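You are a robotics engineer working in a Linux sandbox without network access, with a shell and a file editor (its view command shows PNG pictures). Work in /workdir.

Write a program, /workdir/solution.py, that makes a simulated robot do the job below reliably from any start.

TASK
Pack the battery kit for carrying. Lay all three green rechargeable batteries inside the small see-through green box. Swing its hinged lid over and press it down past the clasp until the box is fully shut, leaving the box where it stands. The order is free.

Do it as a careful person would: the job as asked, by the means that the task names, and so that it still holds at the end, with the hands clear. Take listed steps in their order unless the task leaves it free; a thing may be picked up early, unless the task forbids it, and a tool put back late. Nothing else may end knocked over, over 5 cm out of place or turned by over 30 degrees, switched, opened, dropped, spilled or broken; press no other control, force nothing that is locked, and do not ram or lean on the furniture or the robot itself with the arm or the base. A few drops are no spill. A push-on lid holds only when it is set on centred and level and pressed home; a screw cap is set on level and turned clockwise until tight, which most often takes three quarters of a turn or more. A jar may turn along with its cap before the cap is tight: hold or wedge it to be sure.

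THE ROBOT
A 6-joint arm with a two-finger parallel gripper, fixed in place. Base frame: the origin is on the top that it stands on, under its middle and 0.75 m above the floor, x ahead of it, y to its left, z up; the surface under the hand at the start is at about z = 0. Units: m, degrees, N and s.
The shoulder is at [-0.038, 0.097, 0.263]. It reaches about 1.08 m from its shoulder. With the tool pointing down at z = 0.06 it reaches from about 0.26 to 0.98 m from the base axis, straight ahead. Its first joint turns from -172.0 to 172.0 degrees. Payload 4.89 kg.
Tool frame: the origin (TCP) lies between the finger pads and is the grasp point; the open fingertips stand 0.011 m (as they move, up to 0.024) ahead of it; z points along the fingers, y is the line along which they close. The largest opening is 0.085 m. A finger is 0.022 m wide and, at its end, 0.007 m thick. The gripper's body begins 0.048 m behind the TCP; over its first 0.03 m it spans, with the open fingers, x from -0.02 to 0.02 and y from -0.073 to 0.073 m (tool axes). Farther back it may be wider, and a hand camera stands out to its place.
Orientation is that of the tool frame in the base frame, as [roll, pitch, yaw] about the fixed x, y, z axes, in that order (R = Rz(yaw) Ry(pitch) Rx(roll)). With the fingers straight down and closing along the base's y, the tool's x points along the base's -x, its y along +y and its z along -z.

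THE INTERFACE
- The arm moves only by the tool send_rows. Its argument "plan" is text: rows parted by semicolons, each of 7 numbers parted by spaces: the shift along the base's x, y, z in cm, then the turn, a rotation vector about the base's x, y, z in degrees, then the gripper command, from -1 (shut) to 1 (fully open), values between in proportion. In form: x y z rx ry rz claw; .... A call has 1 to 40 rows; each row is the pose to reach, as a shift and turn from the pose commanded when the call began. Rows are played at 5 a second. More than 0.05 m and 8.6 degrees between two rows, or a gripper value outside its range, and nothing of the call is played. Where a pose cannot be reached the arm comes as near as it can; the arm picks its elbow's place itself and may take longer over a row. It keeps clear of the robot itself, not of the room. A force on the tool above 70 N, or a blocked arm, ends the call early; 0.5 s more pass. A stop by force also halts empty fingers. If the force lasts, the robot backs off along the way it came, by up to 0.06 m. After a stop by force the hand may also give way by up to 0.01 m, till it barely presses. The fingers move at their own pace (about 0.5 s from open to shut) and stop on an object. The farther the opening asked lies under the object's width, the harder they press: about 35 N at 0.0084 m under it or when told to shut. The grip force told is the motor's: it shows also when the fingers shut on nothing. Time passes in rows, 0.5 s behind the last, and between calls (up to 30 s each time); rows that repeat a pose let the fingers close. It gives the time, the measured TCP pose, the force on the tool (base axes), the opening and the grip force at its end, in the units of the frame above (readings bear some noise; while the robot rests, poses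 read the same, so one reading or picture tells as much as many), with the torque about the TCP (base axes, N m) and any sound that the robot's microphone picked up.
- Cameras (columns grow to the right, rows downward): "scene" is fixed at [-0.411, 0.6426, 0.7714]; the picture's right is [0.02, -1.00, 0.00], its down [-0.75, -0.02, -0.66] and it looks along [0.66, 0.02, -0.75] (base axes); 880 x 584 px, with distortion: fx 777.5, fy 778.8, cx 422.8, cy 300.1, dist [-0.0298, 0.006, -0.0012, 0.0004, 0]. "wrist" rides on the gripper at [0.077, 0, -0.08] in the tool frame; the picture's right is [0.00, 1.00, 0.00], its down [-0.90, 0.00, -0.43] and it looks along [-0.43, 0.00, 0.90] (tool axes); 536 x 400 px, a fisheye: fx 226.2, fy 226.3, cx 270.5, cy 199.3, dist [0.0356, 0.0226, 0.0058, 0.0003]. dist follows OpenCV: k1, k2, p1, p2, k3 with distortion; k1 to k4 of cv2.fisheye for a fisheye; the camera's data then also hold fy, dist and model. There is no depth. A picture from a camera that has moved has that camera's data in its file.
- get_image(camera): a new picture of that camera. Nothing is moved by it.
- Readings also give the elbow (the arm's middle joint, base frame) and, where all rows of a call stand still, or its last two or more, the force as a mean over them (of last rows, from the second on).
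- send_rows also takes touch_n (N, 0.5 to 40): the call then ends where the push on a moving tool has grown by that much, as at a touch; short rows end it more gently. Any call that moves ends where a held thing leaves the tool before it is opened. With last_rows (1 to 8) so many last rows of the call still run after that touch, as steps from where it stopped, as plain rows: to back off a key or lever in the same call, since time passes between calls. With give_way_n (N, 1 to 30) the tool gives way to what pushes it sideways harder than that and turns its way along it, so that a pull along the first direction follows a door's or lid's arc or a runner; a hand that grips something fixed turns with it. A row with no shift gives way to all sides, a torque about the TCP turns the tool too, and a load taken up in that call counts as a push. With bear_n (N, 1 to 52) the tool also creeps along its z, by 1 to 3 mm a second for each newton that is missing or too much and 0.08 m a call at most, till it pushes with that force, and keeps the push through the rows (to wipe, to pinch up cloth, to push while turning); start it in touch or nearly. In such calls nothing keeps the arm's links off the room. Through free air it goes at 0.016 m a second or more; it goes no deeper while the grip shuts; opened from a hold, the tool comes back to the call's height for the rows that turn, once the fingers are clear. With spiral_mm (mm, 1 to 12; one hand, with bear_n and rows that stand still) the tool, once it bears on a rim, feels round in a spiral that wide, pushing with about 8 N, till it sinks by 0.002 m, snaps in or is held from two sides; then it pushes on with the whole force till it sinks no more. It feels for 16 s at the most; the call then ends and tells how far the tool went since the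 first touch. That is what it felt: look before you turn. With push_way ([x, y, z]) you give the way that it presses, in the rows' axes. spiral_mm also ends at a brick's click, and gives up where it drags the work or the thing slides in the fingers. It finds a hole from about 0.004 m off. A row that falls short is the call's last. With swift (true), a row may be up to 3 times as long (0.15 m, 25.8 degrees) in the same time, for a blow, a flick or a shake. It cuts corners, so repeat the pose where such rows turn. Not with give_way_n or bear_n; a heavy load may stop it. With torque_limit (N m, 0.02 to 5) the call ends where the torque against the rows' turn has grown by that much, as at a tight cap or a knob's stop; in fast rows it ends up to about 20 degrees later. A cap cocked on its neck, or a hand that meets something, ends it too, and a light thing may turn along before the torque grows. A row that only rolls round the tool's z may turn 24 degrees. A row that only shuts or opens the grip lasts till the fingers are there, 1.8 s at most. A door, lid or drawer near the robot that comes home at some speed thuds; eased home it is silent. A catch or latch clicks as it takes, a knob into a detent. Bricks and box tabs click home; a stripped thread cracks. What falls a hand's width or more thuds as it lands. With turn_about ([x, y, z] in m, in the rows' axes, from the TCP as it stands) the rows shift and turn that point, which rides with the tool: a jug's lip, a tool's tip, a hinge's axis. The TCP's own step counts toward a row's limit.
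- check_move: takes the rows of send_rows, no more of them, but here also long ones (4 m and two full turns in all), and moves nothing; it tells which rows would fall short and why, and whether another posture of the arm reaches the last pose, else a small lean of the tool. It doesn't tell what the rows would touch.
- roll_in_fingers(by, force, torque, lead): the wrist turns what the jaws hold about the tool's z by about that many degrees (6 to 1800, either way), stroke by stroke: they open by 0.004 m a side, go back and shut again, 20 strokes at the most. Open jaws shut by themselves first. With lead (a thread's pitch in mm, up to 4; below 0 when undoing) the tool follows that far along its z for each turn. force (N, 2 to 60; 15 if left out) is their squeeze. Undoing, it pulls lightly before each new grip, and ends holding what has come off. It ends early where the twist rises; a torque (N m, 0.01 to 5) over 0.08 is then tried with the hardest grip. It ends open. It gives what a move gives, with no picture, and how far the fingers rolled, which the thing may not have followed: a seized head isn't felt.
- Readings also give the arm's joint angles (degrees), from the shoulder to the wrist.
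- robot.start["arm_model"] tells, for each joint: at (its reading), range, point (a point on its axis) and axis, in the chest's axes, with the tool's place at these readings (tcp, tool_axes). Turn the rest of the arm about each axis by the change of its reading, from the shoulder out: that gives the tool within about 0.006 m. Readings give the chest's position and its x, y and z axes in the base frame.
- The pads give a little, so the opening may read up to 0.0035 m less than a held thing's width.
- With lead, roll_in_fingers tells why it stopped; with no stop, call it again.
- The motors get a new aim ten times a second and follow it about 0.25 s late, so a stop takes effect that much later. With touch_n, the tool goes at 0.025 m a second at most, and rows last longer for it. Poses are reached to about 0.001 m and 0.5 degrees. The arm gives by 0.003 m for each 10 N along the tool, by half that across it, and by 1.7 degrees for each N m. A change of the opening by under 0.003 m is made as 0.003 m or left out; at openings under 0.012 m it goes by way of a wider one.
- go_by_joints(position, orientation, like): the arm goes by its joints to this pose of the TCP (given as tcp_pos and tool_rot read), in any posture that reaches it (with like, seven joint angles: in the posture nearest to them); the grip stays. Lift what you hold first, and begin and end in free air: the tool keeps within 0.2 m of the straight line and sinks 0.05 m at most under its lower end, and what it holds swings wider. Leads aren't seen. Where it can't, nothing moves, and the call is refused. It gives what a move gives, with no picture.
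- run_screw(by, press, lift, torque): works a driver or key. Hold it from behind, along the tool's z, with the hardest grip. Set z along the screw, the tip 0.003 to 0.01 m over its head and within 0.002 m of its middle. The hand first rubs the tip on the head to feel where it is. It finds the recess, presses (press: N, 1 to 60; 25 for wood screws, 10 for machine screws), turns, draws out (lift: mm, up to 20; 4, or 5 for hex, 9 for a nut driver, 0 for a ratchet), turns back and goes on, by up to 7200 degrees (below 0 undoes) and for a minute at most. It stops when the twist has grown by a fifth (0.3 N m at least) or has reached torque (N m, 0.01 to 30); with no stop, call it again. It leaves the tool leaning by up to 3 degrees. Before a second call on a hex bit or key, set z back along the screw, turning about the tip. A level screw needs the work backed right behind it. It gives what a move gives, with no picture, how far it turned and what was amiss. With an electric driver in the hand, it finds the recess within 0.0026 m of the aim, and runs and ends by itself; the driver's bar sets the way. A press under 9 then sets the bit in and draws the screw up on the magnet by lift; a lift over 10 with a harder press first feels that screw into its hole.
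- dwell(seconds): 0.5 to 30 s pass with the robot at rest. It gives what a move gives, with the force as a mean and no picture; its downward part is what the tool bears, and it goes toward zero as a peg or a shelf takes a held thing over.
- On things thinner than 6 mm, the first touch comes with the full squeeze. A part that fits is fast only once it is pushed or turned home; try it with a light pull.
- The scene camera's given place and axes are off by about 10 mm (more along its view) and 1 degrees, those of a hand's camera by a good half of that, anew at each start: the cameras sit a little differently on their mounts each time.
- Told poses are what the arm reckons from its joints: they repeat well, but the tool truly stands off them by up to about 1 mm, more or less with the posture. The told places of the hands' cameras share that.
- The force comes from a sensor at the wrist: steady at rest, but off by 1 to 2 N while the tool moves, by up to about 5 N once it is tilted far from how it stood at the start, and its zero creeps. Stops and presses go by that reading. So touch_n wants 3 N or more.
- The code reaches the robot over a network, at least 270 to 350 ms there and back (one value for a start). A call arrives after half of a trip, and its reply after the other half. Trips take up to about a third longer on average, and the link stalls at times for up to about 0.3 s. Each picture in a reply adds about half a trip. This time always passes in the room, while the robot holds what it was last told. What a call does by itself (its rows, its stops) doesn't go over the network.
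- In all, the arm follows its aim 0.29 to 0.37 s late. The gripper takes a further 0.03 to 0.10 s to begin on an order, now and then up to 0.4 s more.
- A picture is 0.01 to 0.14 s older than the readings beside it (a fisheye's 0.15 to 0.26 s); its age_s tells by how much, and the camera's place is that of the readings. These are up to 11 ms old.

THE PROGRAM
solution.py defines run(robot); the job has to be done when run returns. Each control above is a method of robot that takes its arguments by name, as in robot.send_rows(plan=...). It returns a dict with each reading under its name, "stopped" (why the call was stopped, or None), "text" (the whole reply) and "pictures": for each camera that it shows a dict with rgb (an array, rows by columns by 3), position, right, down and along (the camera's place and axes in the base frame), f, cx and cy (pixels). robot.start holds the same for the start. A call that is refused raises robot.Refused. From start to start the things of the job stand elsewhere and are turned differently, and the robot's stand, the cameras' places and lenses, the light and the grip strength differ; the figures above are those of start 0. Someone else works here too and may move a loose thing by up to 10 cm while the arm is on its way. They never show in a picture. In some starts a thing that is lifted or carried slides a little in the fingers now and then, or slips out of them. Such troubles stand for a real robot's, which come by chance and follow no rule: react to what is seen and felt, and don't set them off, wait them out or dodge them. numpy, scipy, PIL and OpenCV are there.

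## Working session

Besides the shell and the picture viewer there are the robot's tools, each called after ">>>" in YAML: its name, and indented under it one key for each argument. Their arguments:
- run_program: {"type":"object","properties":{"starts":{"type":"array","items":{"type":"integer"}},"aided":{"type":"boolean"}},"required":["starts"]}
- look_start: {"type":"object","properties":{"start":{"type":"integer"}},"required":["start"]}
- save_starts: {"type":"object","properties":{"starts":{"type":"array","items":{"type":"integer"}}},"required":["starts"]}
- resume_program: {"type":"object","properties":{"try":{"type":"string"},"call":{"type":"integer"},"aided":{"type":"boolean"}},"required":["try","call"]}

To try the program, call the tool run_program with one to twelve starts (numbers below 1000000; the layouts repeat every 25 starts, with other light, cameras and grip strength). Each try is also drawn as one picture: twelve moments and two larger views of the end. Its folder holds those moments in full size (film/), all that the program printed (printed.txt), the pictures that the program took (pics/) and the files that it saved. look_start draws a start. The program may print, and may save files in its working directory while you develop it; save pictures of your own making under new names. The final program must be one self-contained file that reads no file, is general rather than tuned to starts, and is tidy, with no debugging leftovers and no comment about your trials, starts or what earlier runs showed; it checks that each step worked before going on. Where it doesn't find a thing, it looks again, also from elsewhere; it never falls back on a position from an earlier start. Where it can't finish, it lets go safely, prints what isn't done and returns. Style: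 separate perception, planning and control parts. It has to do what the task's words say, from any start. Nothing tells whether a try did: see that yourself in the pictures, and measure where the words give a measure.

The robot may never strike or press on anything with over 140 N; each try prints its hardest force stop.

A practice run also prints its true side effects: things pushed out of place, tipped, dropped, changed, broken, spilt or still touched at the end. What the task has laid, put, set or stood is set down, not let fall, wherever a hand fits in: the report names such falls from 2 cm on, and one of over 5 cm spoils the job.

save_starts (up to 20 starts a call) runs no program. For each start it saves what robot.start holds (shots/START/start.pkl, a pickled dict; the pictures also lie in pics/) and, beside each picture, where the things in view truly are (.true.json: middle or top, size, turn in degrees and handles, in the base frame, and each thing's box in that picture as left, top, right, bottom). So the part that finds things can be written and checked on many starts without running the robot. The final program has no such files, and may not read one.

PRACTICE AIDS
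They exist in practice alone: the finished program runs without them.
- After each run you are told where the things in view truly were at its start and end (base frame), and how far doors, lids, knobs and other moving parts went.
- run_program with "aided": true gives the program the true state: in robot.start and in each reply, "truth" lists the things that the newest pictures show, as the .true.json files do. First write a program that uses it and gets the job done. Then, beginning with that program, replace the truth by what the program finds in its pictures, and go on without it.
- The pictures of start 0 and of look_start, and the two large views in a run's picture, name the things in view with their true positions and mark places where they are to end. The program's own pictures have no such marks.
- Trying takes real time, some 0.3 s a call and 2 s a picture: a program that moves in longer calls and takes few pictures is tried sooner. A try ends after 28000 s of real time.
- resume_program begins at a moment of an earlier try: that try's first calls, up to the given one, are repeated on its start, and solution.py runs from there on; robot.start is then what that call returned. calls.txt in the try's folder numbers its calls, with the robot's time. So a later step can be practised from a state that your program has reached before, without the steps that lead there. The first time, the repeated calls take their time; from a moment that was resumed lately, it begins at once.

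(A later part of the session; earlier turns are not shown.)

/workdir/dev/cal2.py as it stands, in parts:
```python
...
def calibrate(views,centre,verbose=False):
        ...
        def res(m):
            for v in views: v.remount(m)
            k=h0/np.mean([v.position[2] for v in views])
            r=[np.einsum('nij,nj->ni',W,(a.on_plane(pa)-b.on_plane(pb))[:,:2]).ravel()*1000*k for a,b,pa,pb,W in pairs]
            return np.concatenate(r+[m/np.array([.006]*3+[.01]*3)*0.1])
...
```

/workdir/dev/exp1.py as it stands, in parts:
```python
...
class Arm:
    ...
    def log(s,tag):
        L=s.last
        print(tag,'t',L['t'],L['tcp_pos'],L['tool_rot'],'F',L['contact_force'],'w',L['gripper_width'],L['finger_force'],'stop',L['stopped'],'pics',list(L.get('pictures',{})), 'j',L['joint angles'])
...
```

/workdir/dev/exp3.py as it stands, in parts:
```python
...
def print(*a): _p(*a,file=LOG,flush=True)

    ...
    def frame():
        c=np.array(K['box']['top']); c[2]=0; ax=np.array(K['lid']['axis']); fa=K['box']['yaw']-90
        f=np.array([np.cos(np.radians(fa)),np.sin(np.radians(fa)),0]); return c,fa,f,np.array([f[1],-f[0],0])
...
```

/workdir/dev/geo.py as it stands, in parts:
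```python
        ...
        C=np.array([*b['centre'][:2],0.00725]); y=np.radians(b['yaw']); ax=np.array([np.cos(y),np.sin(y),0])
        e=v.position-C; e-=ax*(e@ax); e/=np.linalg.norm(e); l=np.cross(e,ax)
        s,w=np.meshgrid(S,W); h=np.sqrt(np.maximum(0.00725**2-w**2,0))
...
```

```bash
cd /workdir; cat > parts/p0_head.py <<'EOF'
"""Pack three rechargeable batteries into the green box and shut its lid.

The parts, in order: geometry, perception, planning, control, task.
Lengths are in metres and angles in radians; places are in the robot's base frame.
"""
import itertools
from dataclasses import dataclass, replace
from functools import cached_property

import cv2
import numpy as np
from scipy.optimize import least_squares
from scipy.spatial.transform import Rotation

MM = 0.001
DEG = np.pi / 180
UP = np.array([0.0, 0.0, 1.0])
EOF
cat > parts/p1_geometry.py <<'EOF'


# ======================================================================================
# Geometry
# ======================================================================================

# A battery's frame lies in its middle, with x along it towards the white end.
BATTERY_COUNT = 3
BATTERY_RADIUS = 7.25 * MM
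BATTERY_LENGTH = 50 * MM
SLEEVE = (-24.5 * MM, 6.8 * MM)  # the green part of the label, along x

# The box's frame lies on the table under its middle, with x from the hinge to the clasp.
BOX_HALF = np.array([36, 51.5]) * MM
BOX_INNER_HALF = np.array([32, 47.5]) * MM
BOX_CORNER = 6 * MM
BOX_FLOOR = 2 * MM
BOX_RIM = 22 * MM
LID_DEPTH = 8 * MM
LID_OPEN = 115 * DEG
HINGE = np.array([-BOX_HALF[0], 0.0, BOX_RIM])


def turn(axis, angle):
    """The rotation matrix about the axis "x", "y" or "z" (a stack of them for many angles)."""
    return Rotation.from_rotvec(np.multiply.outer(angle, np.eye(3)["xyz".index(axis)])).as_matrix()


def wrap(angle):
    return (angle + np.pi) % (2 * np.pi) - np.pi


def unit(vector):
    return vector / np.linalg.norm(vector, axis=-1, keepdims=True)


def lattice(*ticks):
    """All combinations of the ticks, one to a row."""
    return np.stack(np.meshgrid(*ticks, indexing="ij"), -1).reshape(-1, len(ticks)).astype(float)


@dataclass(frozen=True, eq=False)
class Pose:
    origin: np.ndarray
    axes: np.ndarray

    @classmethod
    def level(cls, origin, heading):
        return cls(np.asarray(origin, float), turn("z", heading))

    @classmethod
    def downward(cls, origin, heading):
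        """A tool pose with the fingers straight down and the camera on the heading's side."""
        return cls(np.asarray(origin, float), turn("z", heading) @ np.diag([1.0, -1.0, -1.0]))

    @property
    def heading(self):
        return np.arctan2(self.axes[1, 0], self.axes[0, 0])

    def world(self, points):
        return np.asarray(points) @ self.axes.T + self.origin

    def local(self, points):
        return (np.asarray(points) - self.origin) @ self.axes

    def moved(self, shift):
        return Pose(self.origin + shift, self.axes)

    def at_height(self, height):
        return self.moved((height - self.origin[2]) * UP)

    def __matmul__(self, inner):
        return Pose(self.world(inner.origin), self.axes @ inner.axes)

    def relative(self, other):
        """The other pose as seen from this one."""
        return Pose(self.local(other.origin), self.axes.T @ other.axes)


def gap_between(first, second):
    """The level distance between two poses."""
    return np.linalg.norm((first.origin - second.origin)[:2])


def battery_axis(battery, inset=0.0):
    """Points along a battery's axis, ending that far inside its ends."""
    reach = BATTERY_LENGTH / 2 - inset
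    return battery.world(lattice(np.linspace(-reach, reach, 15), 0, 0))


@dataclass(frozen=True, eq=False)
class Box:
    pose: Pose
    lid_angle: float = LID_OPEN

    def body(self, points):
        return np.asarray(points, float)

    def lid(self, points):
        """Points of the shut lid, swung to where they are now (both in the box's frame)."""
        return (np.asarray(points) - HINGE) @ turn("y", -self.lid_angle).T + HINGE

    def holds(self, battery):
        """Whether the battery lies within the walls."""
        ends = self.pose.local(battery_axis(battery, BATTERY_RADIUS))[:, :2]
        return bool(np.all(np.abs(ends) < BOX_INNER_HALF))
EOF
cat > parts/p2_perception.py <<'EOF'


# ======================================================================================
# Perception
# ======================================================================================

class View:
    """A picture, its camera's geometry and its colour features."""

    def __init__(self, picture, mount=np.zeros(6)):
        self.rgb = np.asarray(picture["rgb"])
        self.focal = np.array([picture["f"], picture.get("fy", picture["f"])], float)
        self.centre = np.array([picture["cx"], picture["cy"]], float)
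        self.distortion = np.asarray(picture.get("dist", np.zeros(5)), float)
        self.on_hand = picture.get("model") == "fisheye"
        axes = np.column_stack([picture[name] for name in ("right", "down", "along")])
        self.told = Pose(np.asarray(picture["position"], float), Rotation.from_matrix(axes).as_matrix())
        self.remount(mount)

    def remount(self, mount):
        """Correct the camera's told pose by a shift and a rotation vector in its own axes."""
        self.camera = self.told @ Pose(mount[:3], Rotation.from_rotvec(mount[3:]).as_matrix())

    def _lens(self, angle):
        """How far from the picture's centre, in focal lengths, a ray at this angle lands."""
        k = self.distortion
        if self.on_hand:
            s = angle * angle
            return angle * (1 + s * (k[0] + s * (k[1] + s * (k[2] + s * k[3]))))
        radius = np.tan(np.minimum(angle, 1.0))
        s = radius * radius
        return radius * (1 + s * (k[0] + s * (k[1] + s * k[4])))

    def project(self, points):
        seen = self.camera.local(points)
        aside = np.hypot(seen[..., 0], seen[..., 1]) + 1e-12
        scale = self._lens(np.arctan2(aside, seen[..., 2])) / aside
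        return seen[..., :2] * scale[..., None] * self.focal + self.centre

    def on_plane(self, pixels, height=0.0):
        """Where the pixels' rays meet a level plane (far away if they never do)."""
        offset = (pixels - self.centre) / self.focal
        radius = np.linalg.norm(offset, axis=-1, keepdims=True) + 1e-12
        angles = np.linspace(0, 1.5 if self.on_hand else 1.0, 600)
        angle = np.interp(radius, self._lens(angles), angles)
        rays = np.concatenate([offset * np.sin(angle) / radius, np.cos(angle)], -1) @ self.camera.axes.T
        return self.camera.origin + rays * (height - self.camera.origin[2]) / np.minimum(rays[..., 2:], -0.01)

    def pixel_size(self, point):
        return np.linalg.norm(point - self.camera.origin) / self.focal[0]

    def sample(self, image, points):
        """The image's values at a two-dimensional array of points; NaN outside the picture."""
        pixels = self.project(points).astype(np.float32)
        return cv2.remap(image, pixels, None, cv2.INTER_LINEAR, borderValue=(np.nan,) * 4)

    def masked(self, image):
        """The image with NaN wherever the hand or the lens's edge may be in the way."""
        image = image.astype(np.float32)
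        if self.on_hand:
            down, aside = np.indices(image.shape[:2]) - self.centre[::-1, None, None]
            image[np.hypot(down, aside) > 250] = np.nan
            image[down > 18 + 0.4 * np.maximum(np.abs(aside) - 60, 0)] = np.nan
        return image

    @cached_property
    def chroma(self):
        """log(G / R) and log(B / G), which shadows hardly change."""
        logs = np.log(cv2.GaussianBlur(self.rgb.astype(np.float32), (0, 0), 0.7) + 6)
        return logs[..., 1] - logs[..., 0], logs[..., 2] - logs[..., 1]

    @cached_property
    def raw_colours(self):
        """Greenness (near zero on wood and grey) and coolness (below zero on wood)."""
        green_red, blue_green = self.chroma
        not_blue, not_yellow = 0.15 - 2.5 * blue_green, 2 * (blue_green + 1.25)
        greenness = np.minimum.reduce([green_red - 0.33 * blue_green, not_blue, not_yellow])
        return np.dstack([np.maximum(greenness, -0.15), green_red + blue_green])

    @cached_property
    def colours(self):
        return self.masked(self.raw_colours)

    @cached_property
    def wood(self):
        """One where the picture shows bare table, zero where it shows something else."""
        green_red, blue_green = self.chroma
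        like_wood = (np.abs(green_red - 0.3 * blue_green) < 0.13) & (blue_green < -0.12)
        return self.masked(cv2.medianBlur(like_wood.astype(np.uint8), 5))


# ---- The hand camera's mount, from the table's grain -----------------------------------

def table_grain(view, grid):
    """The table's fine texture on a grid of its points, and where it is valid."""
    flat = view.sample(view.masked(np.log(view.rgb.mean(2) + 8)), grid)
    valid = np.isfinite(flat)
    flat = np.nan_to_num(flat)
    grain = cv2.GaussianBlur(flat, (0, 0), 1.0) - cv2.GaussianBlur(flat, (0, 0), 3.5)
    grain /= np.sqrt(cv2.GaussianBlur(grain * grain, (0, 0), 4)) + 0.004
    return grain, cv2.erode(valid.astype(np.uint8), np.ones((9, 9)))


def match_patch(patch, area):
    """The patch's offset from the area's middle and a matrix that weighs its errors, or None."""
    fit = cv2.matchTemplate(area, patch, cv2.TM_CCOEFF_NORMED)
    _, best, _, (x, y) = cv2.minMaxLoc(fit)
    if best < 0.4 or min(x, y) == 0 or max(x, y) == len(fit) - 1:
        return None
    peak = fit[y - 1:y + 2, x - 1:x + 2]
    slope = np.array([peak[1, 2] - peak[1, 0], peak[2, 1] - peak[0, 1]]) / 2
    skew = (peak[0, 2] + peak[2, 0] - peak[0, 0] - peak[2, 2]) / 4
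    bend = np.array([[2 * best - peak[1, 2] - peak[1, 0], skew], [skew, 2 * best - peak[2, 1] - peak[0, 1]]])
    sharpness, directions = np.linalg.eigh(bend)
    if sharpness[0] < 0.005:
        return None
    offset = np.array([x, y]) - len(fit) // 2 + np.linalg.solve(bend, slope)
    return offset, (directions * sharpness).T * best / 0.2


def match_grain(views, middle, reach):
    """For each pair of views: the pixels that show the same spots of table, with their weights."""
    size, half = 400, 16
    ticks = (np.arange(size) - size / 2) * MM
    grid = np.dstack([*np.meshgrid(middle[0] + ticks, middle[1] + ticks), np.zeros((size, size))])
    grains = [(view, *table_grain(view, grid)) for view in views]
    wide, pairs = half + reach, []
    for (one, grain, valid), (other, other_grain, other_valid) in itertools.combinations(grains, 2):
        shared = cv2.erode(valid & other_valid, np.ones((2 * half, 2 * half)))
        spots = []
        for y, x in itertools.product(range(wide, size - wide, half), repeat=2):
            match = shared[y, x] and match_patch(grain[y - half:y + half + 1, x - half:x + half + 1],
                                                 other_grain[y - wide:y + wide + 1, x - wide:x + wide + 1])
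            if match:
                spots.append((grid[y, x], grid[y, x] + np.append(match[0], 0) * MM, match[1]))
        if spots:
            here, there, weights = map(np.array, zip(*spots))
            pairs.append((one, other, one.project(here), other.project(there), weights))
    return pairs


def calibrate_mount(views, middle):
    """The correction of the hand camera's mount that makes the views agree on the table, or None."""
    mount, likely = np.zeros(6), np.array([6 * MM] * 3 + [0.6 * DEG] * 3)
    height = np.mean([view.told.origin[2] for view in views])

    def misfits(trial):
        for view in views:
            view.remount(trial)
        scale = height / np.mean([view.camera.origin[2] for view in views]) / MM
        apart = [np.einsum("nij,nj->ni", weights, (one.on_plane(here) - other.on_plane(there))[:, :2])
                 for one, other, here, there, weights in pairs]
        return np.concatenate([scale * part.ravel() for part in apart] + [0.1 * trial / likely])

    for reach, tolerance in ((18, 1.0), (4, 0.4), (2, 0.3)):
        for view in views:
            view.remount(mount)
        pairs = match_grain(views, middle, reach)
        mount = least_squares(misfits, mount, loss="cauchy", f_scale=tolerance, x_scale=likely).x
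    agreeing = np.sum(np.abs(misfits(mount)[:-6]) < 0.4) / 2
    return mount if agreeing > 60 and np.all(np.abs(mount) < 5 * likely) else None


# ---- Fitting outlines to pictures -------------------------------------------------------

@dataclass
class Probes:
    """Pairs of points in a thing's frame; the inner one should show more of the weighted colours."""
    inner: np.ndarray
    outer: np.ndarray
    weights: np.ndarray

    def votes(self, view, origins, axes, colours=None):
        """A vote from -1 to 1 for each pose and probe; NaN where the probe is not seen."""
        points = np.vstack([self.inner, self.outer]) @ axes.transpose(0, 2, 1) + origins[:, None]
        inner, outer = np.split(view.sample(view.colours if colours is None else colours, points), 2, axis=1)
        return np.tanh(np.sum((inner - outer) * self.weights, -1))


@dataclass
class Fit:
    pose: Pose
    quality: float  # the mean vote of the probes that are seen
    seen: float  # the share of the probes that are seen


def best_pose(views, outline, pose, offsets, gap):
    """The best of some (x, y, heading) offsets from a pose.

    outline(eye, gap) gives the probes for a camera at that place of the thing's frame.
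    """
    origins = pose.world(offsets * [1, 1, 0])
    axes = pose.axes @ turn("z", offsets[:, 2])
    votes = np.hstack([
        outline(pose.local(view.camera.origin), max(gap, 1.3 * view.pixel_size(pose.origin)))
        .votes(view, origins, axes) for view in views])
    seen = np.isfinite(votes)
    best = np.argmax(np.nansum(votes, 1) / (seen.sum(1) + 0.2 * votes.shape[1]))
    return Fit(Pose(origins[best], axes[best]), np.nansum(votes[best]) / max(seen[best].sum(), 1), seen[best].mean())


def refine(views, outline, pose, step, size):
    """Home in on the best pose nearby, in ever smaller steps."""
    offsets = lattice(*[np.arange(-2, 3)] * 3) * [1, 1, 1 / size]
    while True:
        fit = best_pose(views, outline, pose, offsets * step, 1.5 * step)
        if step < 0.3 * MM:
            return fit
        pose, step = fit.pose, step / 2


def search(views, outline, pivot, offsets, step, size):
    """Try all headings round a pivot, with these offsets each, and refine the best few."""
    rough = [best_pose(views, outline, Pose.level(pivot, heading), offsets, 1.5 * step)
             for heading in np.arange(0, 360, 15) * DEG]
    merit = lambda fit: fit.quality * fit.seen / (fit.seen + 0.2)
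    return max((refine(views, outline, fit.pose, step / 2, size) for fit in sorted(rough, key=merit)[-3:]), key=merit)


# ---- Batteries --------------------------------------------------------------------------

def battery_outline(eye, gap):
    """Probes across the edges of a battery's label."""
    gap = min(gap, 3.5 * MM)
    facing = unit(eye * [0, 1, 1])
    across = np.cross(facing, [1, 0, 0])

    def skin(along, aside):
        spots = lattice(along, aside)
        rise = np.sqrt(np.maximum(BATTERY_RADIUS ** 2 - spots[:, 1:] ** 2, 0))
        return spots[:, :1] * [1, 0, 0] + spots[:, 1:] * across + rise * facing

    sides, band = np.array([-1, 1]), np.linspace(-4, 4, 5) * MM
    within, beyond = sides * (BATTERY_RADIUS - gap), sides * (BATTERY_RADIUS + gap)
    sleeve = np.linspace(SLEEVE[0] + 3 * MM, SLEEVE[1] - 3 * MM, 6)
    label = np.array([-20, -12, -4, 12, 15, 18, 21]) * MM
    green, cool = (3.0, 0.0), (0.0, 3.5)
    groups = [(skin(sleeve, within), skin(sleeve, beyond), green),
              (skin(SLEEVE - sides * gap, band), skin(SLEEVE + sides * gap, band), green),
              (skin(label, within), skin(label, beyond), cool),
              (skin(13 * MM, band), skin(8.3 * MM, band), cool),  # the white end and the orange ring
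              (skin(-31 * MM, band), skin(16 * MM, band), green)]  # the white end is least green
    inner, outer, weights = zip(*groups)
    return Probes(np.vstack(inner), np.vstack(outer), np.repeat(weights, [len(part) for part in inner], axis=0))


def find_batteries(view, box=None):
    """The batteries that a view shows, the clearest first."""
    greenness, coolness = view.colours[..., 0], view.colours[..., 1]
    strength = cv2.GaussianBlur(((greenness > 0.4) & (coolness > -0.05)).astype(np.float32), (0, 0), 1.5)
    rows, columns = np.nonzero(strength > 0.35)
    order = np.argsort(-strength[rows, columns])
    seeds = view.on_plane(np.column_stack([columns, rows])[order], 1.5 * BATTERY_RADIUS)
    seeds = seeds[np.linalg.norm(seeds - view.camera.origin, axis=1) < 6 * MM * view.focal[0] / 2.5]
    offsets = lattice(np.arange(-3, 22, 3), np.arange(-6, 7, 2), 0) * MM
    found = []
    for _ in range(40):
        if not len(seeds):
            break
        inside = box and np.all(np.abs(box.pose.local(seeds[0])[:2]) < BOX_INNER_HALF)
        pivot = np.append(seeds[0, :2], BATTERY_RADIUS + (BOX_FLOOR if inside else 0))
        fit = search([view], battery_outline, pivot, offsets, 2.5 * MM, BATTERY_LENGTH / 2)
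        used = np.linalg.norm(seeds - seeds[0], axis=1) < 9 * MM
        if fit.quality > 0.35 and fit.seen > 0.6:
            found.append(fit)
            used |= np.all(np.abs(fit.pose.local(seeds)[:, :2]) < [30 * MM, 9 * MM], axis=1)
        seeds = seeds[~used]
    distinct = []
    for fit in sorted(found, key=lambda fit: -fit.quality):
        if all(axis_distance(fit.pose, other.pose) > 1.4 * BATTERY_RADIUS for other in distinct):
            distinct.append(fit)
    return distinct


def axis_distance(one, other):
    one, other = battery_axis(one, BATTERY_RADIUS), battery_axis(other, BATTERY_RADIUS)
    return np.linalg.norm(one[:, None] - other, axis=-1).min()


# ---- The box ----------------------------------------------------------------------------

def tray_corners(low, high):
    """The corners of a block with the box's rounded footprint."""
    angles = np.linspace(0, np.pi / 2, 3)
    arc = BOX_HALF - BOX_CORNER + BOX_CORNER * np.column_stack([np.cos(angles), np.sin(angles)])
    ring = (lattice([-1, 1], [-1, 1])[:, None] * arc).reshape(-1, 2)
    return np.vstack([np.column_stack([ring, np.full(len(ring), height)]) for height in (low, high)])


def box_outline(lid_angle):
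    """The outline function of the box with its lid at this angle."""
    lid = Box(None, lid_angle).lid(tray_corners(BOX_RIM, BOX_RIM + LID_DEPTH))
    solids = (tray_corners(0, BOX_RIM), lid)

    def outline(eye, gap):
        side = unit(np.cross(eye, [0.3, 1.0, 0.0]))
        screen = np.column_stack([side, np.cross(unit(eye), side)])
        flatten = lambda points: ((points - eye) @ screen / ((eye - points) @ unit(eye))[:, None]).astype(np.float32)
        hulls = [solid[cv2.convexHull(flatten(solid), returnPoints=False).ravel()] for solid in solids]
        inner, outer = [], []
        for hull, other in zip(hulls, hulls[::-1]):
            closed = np.vstack([hull, hull[:1]])
            edges = np.diff(closed, axis=0)
            run = np.append(0, np.cumsum(np.linalg.norm(np.cross(edges, unit(eye)), axis=1)))
            stops = np.arange(0, run[-1], max(gap, 4 * MM))
            points = np.column_stack([np.interp(stops, run, axis) for axis in closed.T])
            outward = unit(np.cross(edges[np.searchsorted(run, stops, "right") - 1], points - eye))
            outward *= np.sign(np.sum(outward * (points - hull.mean(0)), axis=1, keepdims=True))
            cover = flatten(other)
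            free = np.array([cv2.pointPolygonTest(cover, spot, False) < 0
                             for spot in flatten(points + gap * outward).tolist()])
            inner.append((points - gap * outward)[free])
            outer.append((points + gap * outward)[free])
        return Probes(np.vstack(inner), np.vstack(outer), np.array([6.0, 0.0]))

    return outline


def green_patches(view):
    """The middles of the see-through green patches that are about as large as the box."""
    greenness = cv2.GaussianBlur(view.raw_colours[..., 0], (0, 0), 1.5)
    backdrop = cv2.morphologyEx(greenness, cv2.MORPH_OPEN, np.ones((15, 15)))
    tinted = np.isfinite(view.colours[..., 0]) & (greenness > np.median(backdrop) + 0.13)
    count, labels = cv2.connectedComponents(cv2.morphologyEx(tinted.astype(np.uint8), cv2.MORPH_CLOSE, np.ones((5, 5))))
    sizes = np.bincount(labels.ravel())
    middles = []
    for label in sorted(range(1, count), key=lambda label: -sizes[label])[:6]:
        pixels = np.column_stack(np.nonzero(labels == label)[::-1])
        rim = view.on_plane(cv2.convexHull(pixels.astype(np.int32))[:, 0], BOX_RIM)
        if 0.002 < cv2.contourArea(rim[:, :2].astype(np.float32)) < 0.08:
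            middles.append(view.on_plane(pixels.mean(0), BOX_RIM) * [1, 1, 0])
    return middles


def find_box(views, lid_angle=LID_OPEN):
    """The best fit of the box anywhere in the views, or None."""
    offsets = lattice(np.arange(-40, 81, 8), np.arange(-48, 49, 8), 0) * MM
    fits = [search(views, box_outline(lid_angle), middle, offsets, 6 * MM, BOX_HALF[1])
            for middle in green_patches(views[0])]
    return max(fits, key=lambda fit: fit.quality, default=None)
EOF
cat > dev/load.py <<'EOF'
import pickle,glob,json,numpy as np,sys,time
def load(*names):
    ns={'__name__':'sol'}; import types; m=types.ModuleType('sol'); sys.modules['sol']=m
    for f in sorted(glob.glob('/workdir/parts/p*.py')):
        if names and not any(n in f for n in names): continue
        exec(compile(open(f).read(),f,'exec'),m.__dict__)
    return m
EOF
cat > dev/t_scene.py <<'EOF'
from load import *
S=load('p0','p1','p2')
for s in range(40):
    st=pickle.load(open(f'shots/{s}/start.pkl','rb')); T=json.load(open(f'shots/{s}/pics/000_scene.true.json'))['things']
    v=S.View(st['pictures']['scene']); t=time.time()
    box=[t for t in T if t['name']=='green box' and 'top' in t][0]; B=[t for t in T if t['name']=='rechargeable battery']
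    f=S.find_box([v]); t1=time.time()
    line=f'{s:2d} '+(f"box q{f.quality:.2f} d{np.linalg.norm(f.pose.origin[:2]-box['top'][:2])*1000:.0f} a{np.degrees(S.wrap(f.pose.heading-np.radians(box['yaw']-90))):.0f}" if f else 'NO BOX')
    for f in S.find_batteries(v):
        b=min(B,key=lambda b:np.linalg.norm(f.pose.origin-b['centre']))
        line+=f" | q{f.quality:.2f} d{np.linalg.norm(f.pose.origin-b['centre'])*1000:.0f} a{np.degrees(S.wrap(f.pose.heading-np.radians(b['yaw']))):.0f}"
    print(line,f'  t {t1-t:.1f} {time.time()-t1:.1f}',flush=True)
EOF
python dev/t_scene.py
```

```text
 0 box q0.79 d3 a0 | q0.83 d7 a-1 | q0.77 d7 a1 | q0.76 d2 a-0 | q0.53 d301 a100 | q0.49 d335 a-128 | q0.49 d365 a138 | q0.42 d336 a-179   t 0.2 0.6
 1 box q0.72 d14 a0 | q0.76 d13 a-1 | q0.74 d19 a2 | q0.70 d11 a0   t 0.2 0.1
 2 box q0.68 d15 a1 | q0.82 d19 a0 | q0.80 d14 a1 | q0.74 d14 a1   t 0.2 0.4
 3 box q0.83 d20 a-0 | q0.86 d23 a2 | q0.81 d21 a2 | q0.76 d20 a1 | q0.53 d180 a-15 | q0.48 d220 a30 | q0.43 d129 a-172 | q0.39 d199 a-116 | q0.36 d184 a90   t 0.2 0.8
 4 box q0.60 d11 a2 | q0.85 d11 a1 | q0.82 d10 a-1 | q0.72 d15 a0   t 0.2 0.3
 5 box q0.80 d11 a1 | q0.78 d12 a-1 | q0.74 d11 a-1 | q0.73 d12 a-1   t 0.2 0.3
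 6 box q0.83 d3 a-0 | q0.84 d5 a-3 | q0.83 d4 a0 | q0.74 d0 a-1 | q0.54 d140 a109 | q0.52 d187 a149 | q0.43 d172 a164   t 0.2 0.5
 7 box q0.73 d15 a-0 | q0.79 d13 a-2 | q0.73 d10 a-1 | q0.69 d12 a1 | q0.52 d361 a167 | q0.52 d435 a83   t 0.2 0.2
 8 box q0.77 d23 a-0 | q0.80 d15 a-1 | q0.78 d26 a1 | q0.71 d20 a-0   t 0.2 0.3
 9 box q0.79 d13 a1 | q0.81 d9 a-1 | q0.73 d14 a-0 | q0.67 d14 a-1   t 0.2 0.1
10 box q0.59 d1946 a46 | q0.83 d8 a1 | q0.66 d18 a1 | q0.64 d21 a-3   t 0.2 0.1
11 box q0.74 d19 a-0 | q0.85 d15 a-1 | q0.75 d21 a-2 | q0.73 d23 a-1   t 0.2 0.3
12 box q0.79 d3 a1 | q0.80 d2 a2 | q0.77 d2 a1 | q0.71 d1 a-1   t 0.1 0.2
13 box q0.79 d12 a0 | q0.86 d11 a-2 | q0.81 d14 a1 | q0.71 d12 a-1 | q0.50 d143 a50 | q0.40 d131 a-5   t 0.2 0.7
14 box q0.77 d29 a-1 | q0.82 d35 a-0 | q0.75 d25 a-1 | q0.69 d29 a1   t 0.1 0.2
15 box q0.71 d19 a-0 | q0.76 d22 a2 | q0.74 d17 a-0 | q0.70 d19 a-3 | q0.58 d227 a90 | q0.47 d307 a1   t 0.2 0.4
16 box q0.73 d13 a-1 | q0.78 d15 a-2 | q0.73 d4 a0 | q0.70 d4 a-1   t 0.1 0.4
17 box q0.81 d13 a-0 | q0.82 d5 a1 | q0.79 d13 a-0 | q0.67 d19 a0   t 0.1 0.2
18 box q0.77 d26 a1 | q0.78 d21 a-1 | q0.75 d24 a0 | q0.72 d29 a1   t 0.2 0.2
19 box q0.63 d21 a2 | q0.75 d15 a2 | q0.73 d12 a2 | q0.69 d18 a-1   t 0.2 0.4
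20 box q0.79 d30 a-0 | q0.84 d23 a-1 | q0.77 d41 a0 | q0.75 d38 a-2   t 0.2 0.4
21 box q0.82 d15 a1 | q0.86 d11 a3 | q0.78 d17 a2 | q0.76 d14 a-0 | q0.45 d220 a-161 | q0.43 d258 a14   t 0.3 0.2
22 box q0.64 d18 a1 | q0.84 d14 a1 | q0.74 d22 a-1 | q0.74 d20 a-2   t 0.1 0.5
23 box q0.71 d10 a0 | q0.83 d8 a2 | q0.72 d14 a-1 | q0.54 d13 a2 | q0.50 d277 a-155 | q0.48 d315 a62 | q0.45 d285 a-123 | q0.39 d257 a-149 | q0.36 d329 a80   t 0.3 1.2
24 box q0.76 d16 a1 | q0.80 d14 a-1 | q0.78 d17 a1 | q0.73 d23 a0   t 0.2 0.1
25 box q0.75 d23 a-0 | q0.76 d24 a-1 | q0.73 d21 a-0 | q0.72 d23 a2 | q0.54 d404 a-82   t 0.2 0.1
26 box q0.71 d7 a-1 | q0.73 d10 a2 | q0.72 d6 a-1 | q0.72 d7 a2   t 0.2 0.1
27 box q0.77 d22 a1 | q0.83 d23 a0 | q0.78 d23 a0 | q0.74 d30 a-1   t 0.1 0.3
28 box q0.69 d20 a-1 | q0.83 d26 a1 | q0.78 d29 a2 | q0.70 d25 a-1 | q0.50 d167 a96 | q0.48 d130 a51 | q0.47 d167 a-49 | q0.40 d173 a42   t 0.2 0.5
29 box q0.84 d22 a-1 | q0.85 d19 a-3 | q0.85 d18 a-2 | q0.73 d22 a-1 | q0.37 d79 a115   t 0.1 0.6
30 box q0.75 d25 a-1 | q0.75 d18 a1 | q0.70 d23 a3 | q0.69 d22 a-1   t 0.2 0.4
31 box q0.81 d11 a1 | q0.79 d6 a1 | q0.78 d10 a-1 | q0.69 d8 a-2 | q0.38 d171 a-75   t 0.3 0.4
32 box q0.72 d23 a2 | q0.86 d19 a0 | q0.72 d35 a2 | q0.70 d22 a-1   t 0.2 0.3
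33 box q0.81 d22 a1 | q0.81 d16 a-0 | q0.78 d25 a1 | q0.75 d19 a0   t 0.2 0.1
34 box q0.78 d17 a1 | q0.82 d7 a-2 | q0.65 d22 a-0 | q0.61 d18 a-0 | q0.51 d223 a132 | q0.41 d225 a171   t 0.2 0.7
35 box q0.77 d38 a1 | q0.72 d41 a-1 | q0.71 d31 a1 | q0.70 d36 a-1   t 0.2 0.1
36 box q0.78 d16 a-0 | q0.83 d19 a-0 | q0.76 d17 a0 | q0.72 d19 a-1 | q0.51 d304 a-109 | q0.51 d359 a70 | q0.49 d299 a-180 | q0.44 d325 a-46 | q0.36 d345 a60   t 0.2 0.5
37 box q0.74 d30 a-1 | q0.83 d38 a2 | q0.79 d27 a-1 | q0.75 d30 a-2   t 0.1 0.3
38 box q0.75 d10 a1 | q0.81 d9 a-1 | q0.77 d17 a0 | q0.70 d13 a1 | q0.39 d170 a138   t 0.1 0.7
39 box q0.68 d5 a1 | q0.77 d10 a2 | q0.76 d6 a0 | q0.71 d6 a1   t 0.2 0.2
```

```bash
cd /workdir; cat > dev/t2.py <<'EOF'
from load import *
import cv2
S=load('p0','p1','p2')
ims=[]
for s in (10,4,19,23):
    st=pickle.load(open(f'shots/{s}/start.pkl','rb')); v=S.View(st['pictures']['scene'])
    g=v.raw_colours[...,0]; im=cv2.cvtColor(np.clip((g+.1)/.6*255,0,255).astype(np.uint8),cv2.COLOR_GRAY2BGR)
    gs=cv2.GaussianBlur(g,(0,0),1.5); print(s,np.median(cv2.morphologyEx(gs, cv2.MORPH_OPEN, np.ones((15, 15)))))
    for m in S.green_patches(v): cv2.circle(im,tuple(v.project(m).astype(int)),6,(0,0,255),2)
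    ims.append(im)
cv2.imwrite('out/a.png',np.vstack([np.hstack(ims[:2]),np.hstack(ims[2:])]))
good=[];bad=[]
for s in range(40):
    st=pickle.load(open(f'shots/{s}/start.pkl','rb')); T=json.load(open(f'shots/{s}/pics/000_scene.true.json'))['things']
    v=S.View(st['pictures']['scene']);B=[t for t in T if t['name']=='rechargeable battery']
    for f in S.find_batteries(v):
        d=min(np.linalg.norm(f.pose.origin-b['centre']) for b in B)
        e=S.unit(f.pose.local(v.camera.origin)*[0,1,1])*0.007; l=np.cross(e,[1,0,0])/0.007
        P=lambda a,b:np.nanmean(v.sample(v.colours,f.pose.world(np.linspace(a,b,8)[:,None,None]*[1,0,0]+np.linspace(-.003,.003,5)[None,:,None]*l+e)),(0,1))
        (good if d<0.05 else bad).append([*P(-.022,.004),*P(.012,.022)])
np.set_printoptions(precision=2,suppress=True)
for x in (good,bad): print(np.percentile(x,[0,5,50,95,100],axis=0))
EOF
python dev/t2.py
```

```text
10 -0.012259937
4 0.028367884
19 0.0054924544
23 0.019543903
[[ 0.35 -0.03 -0.1  -0.15]
 [ 0.42  0.01 -0.08 -0.11]
 [ 0.58  0.13 -0.05 -0.02]
 [ 0.76  0.23 -0.02  0.04]
 [ 0.85  0.3   0.    0.06]]
[[ 0.22 -0.46 -0.15 -1.12]
 [ 0.37 -0.33 -0.06 -1.03]
 [ 0.62 -0.12  0.07 -0.19]
 [ 0.84 -0.02  0.4   0.07]
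 [ 0.89  0.01  0.53  0.14]]
```

View /workdir/out/a.png

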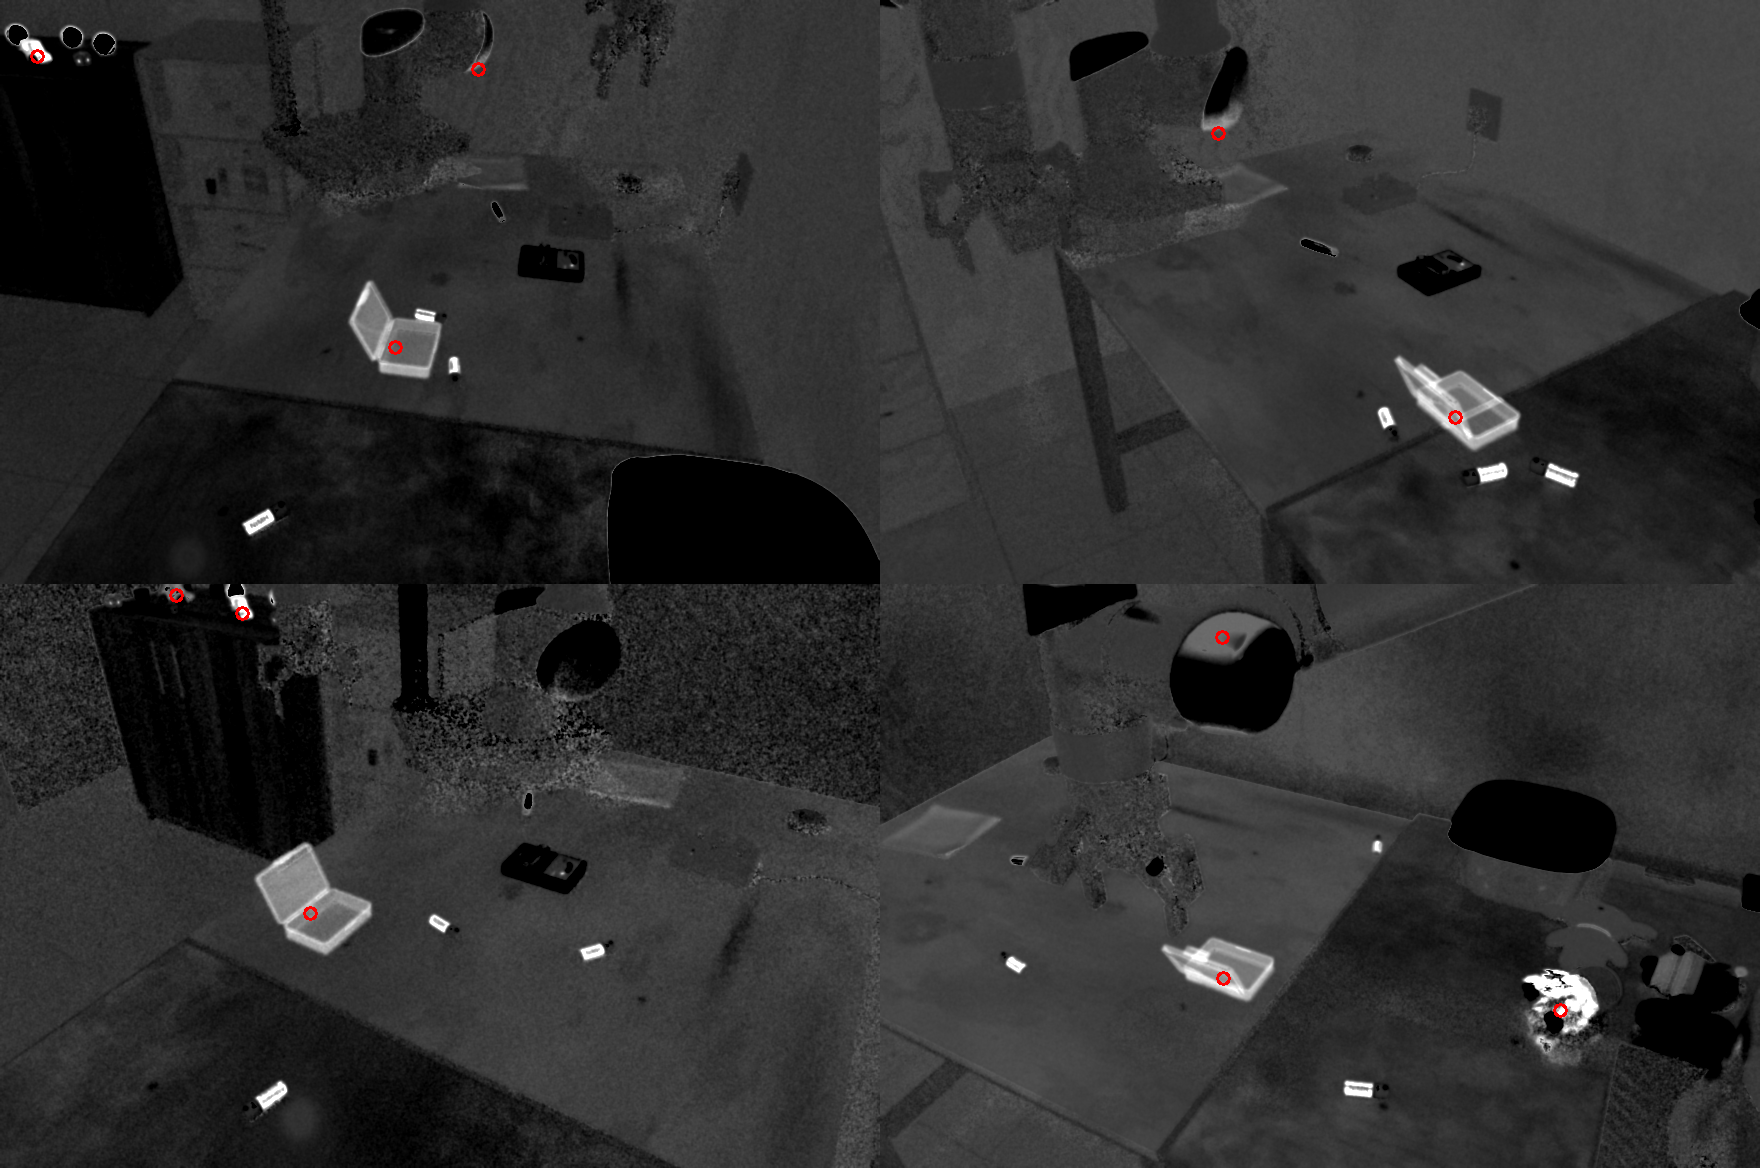

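```bash
cd /workdir; cat > dev/t3.py <<'EOF'
from load import *
import cv2
from scipy.optimize import minimize
S=load('p0','p1','p2')
M=pickle.load(open('out/mounts.pkl','rb'))
def draw(v,outline,pose,half=110,zoom=2):
    c=v.project(pose.world([-0.02,0,0.03])).astype(int); g=v.raw_colours[...,0]
    im=cv2.cvtColor(np.clip((g+.1)/.6*255,0,255).astype(np.uint8),cv2.COLOR_GRAY2BGR)
    im=cv2.resize(cv2.getRectSubPix(im,(2*half+1,2*half+1),tuple(map(float,c))),None,fx=zoom,fy=zoom,interpolation=cv2.INTER_CUBIC)
    P=outline(pose.local(v.camera.origin),0.001)
    for p in v.project(pose.world((P.inner+P.outer)/2)): cv2.circle(im,tuple(np.round(((p-c+half+.5)*zoom-.5)*8).astype(int)),6,(0,0,255),-1,cv2.LINE_AA,3)
    return im
if __name__=='__main__':
  ims=[]
  for s in (10,4,19,22):
    st=pickle.load(open(f'shots/{s}/start.pkl','rb')); v=S.View(st['pictures']['scene']); T=json.load(open(f'shots/{s}/pics/000_scene.true.json'))['things']
    box=[t for t in T if t['name']=='green box' and 'top' in t][0]
    f=S.refine([v],S.box_outline(S.LID_OPEN),S.Pose.level([*box['top'][:2],0],np.radians(box['yaw']-90)),0.012,0.05); print(s,f.quality)
    ims.append(cv2.resize(draw(v,S.box_outline(S.LID_OPEN),f.pose,73,3),(442,442)))
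  for run in ('runs/007_start2','runs/007_start21'):
    for k in (1,2,3,5):
        d=pickle.load(open(glob.glob(run+f'/0{k}*')[0],'rb')); v=S.View(d['pictures']['wrist'],M[run]); box=d['known']['box']
        ims.append(draw(v,S.box_outline(S.LID_OPEN),S.Pose.level([*box['top'][:2],0],np.radians(box['yaw']-90))))
  cv2.imwrite('out/a.png',np.vstack([np.hstack(ims[i:i+4]) for i in (0,4,8)]))
EOF
python dev/t3.py
```

```text
10 0.5601952525106686
4 0.5985097121193569
19 0.6359073404103673
22 0.6365486613864048
```

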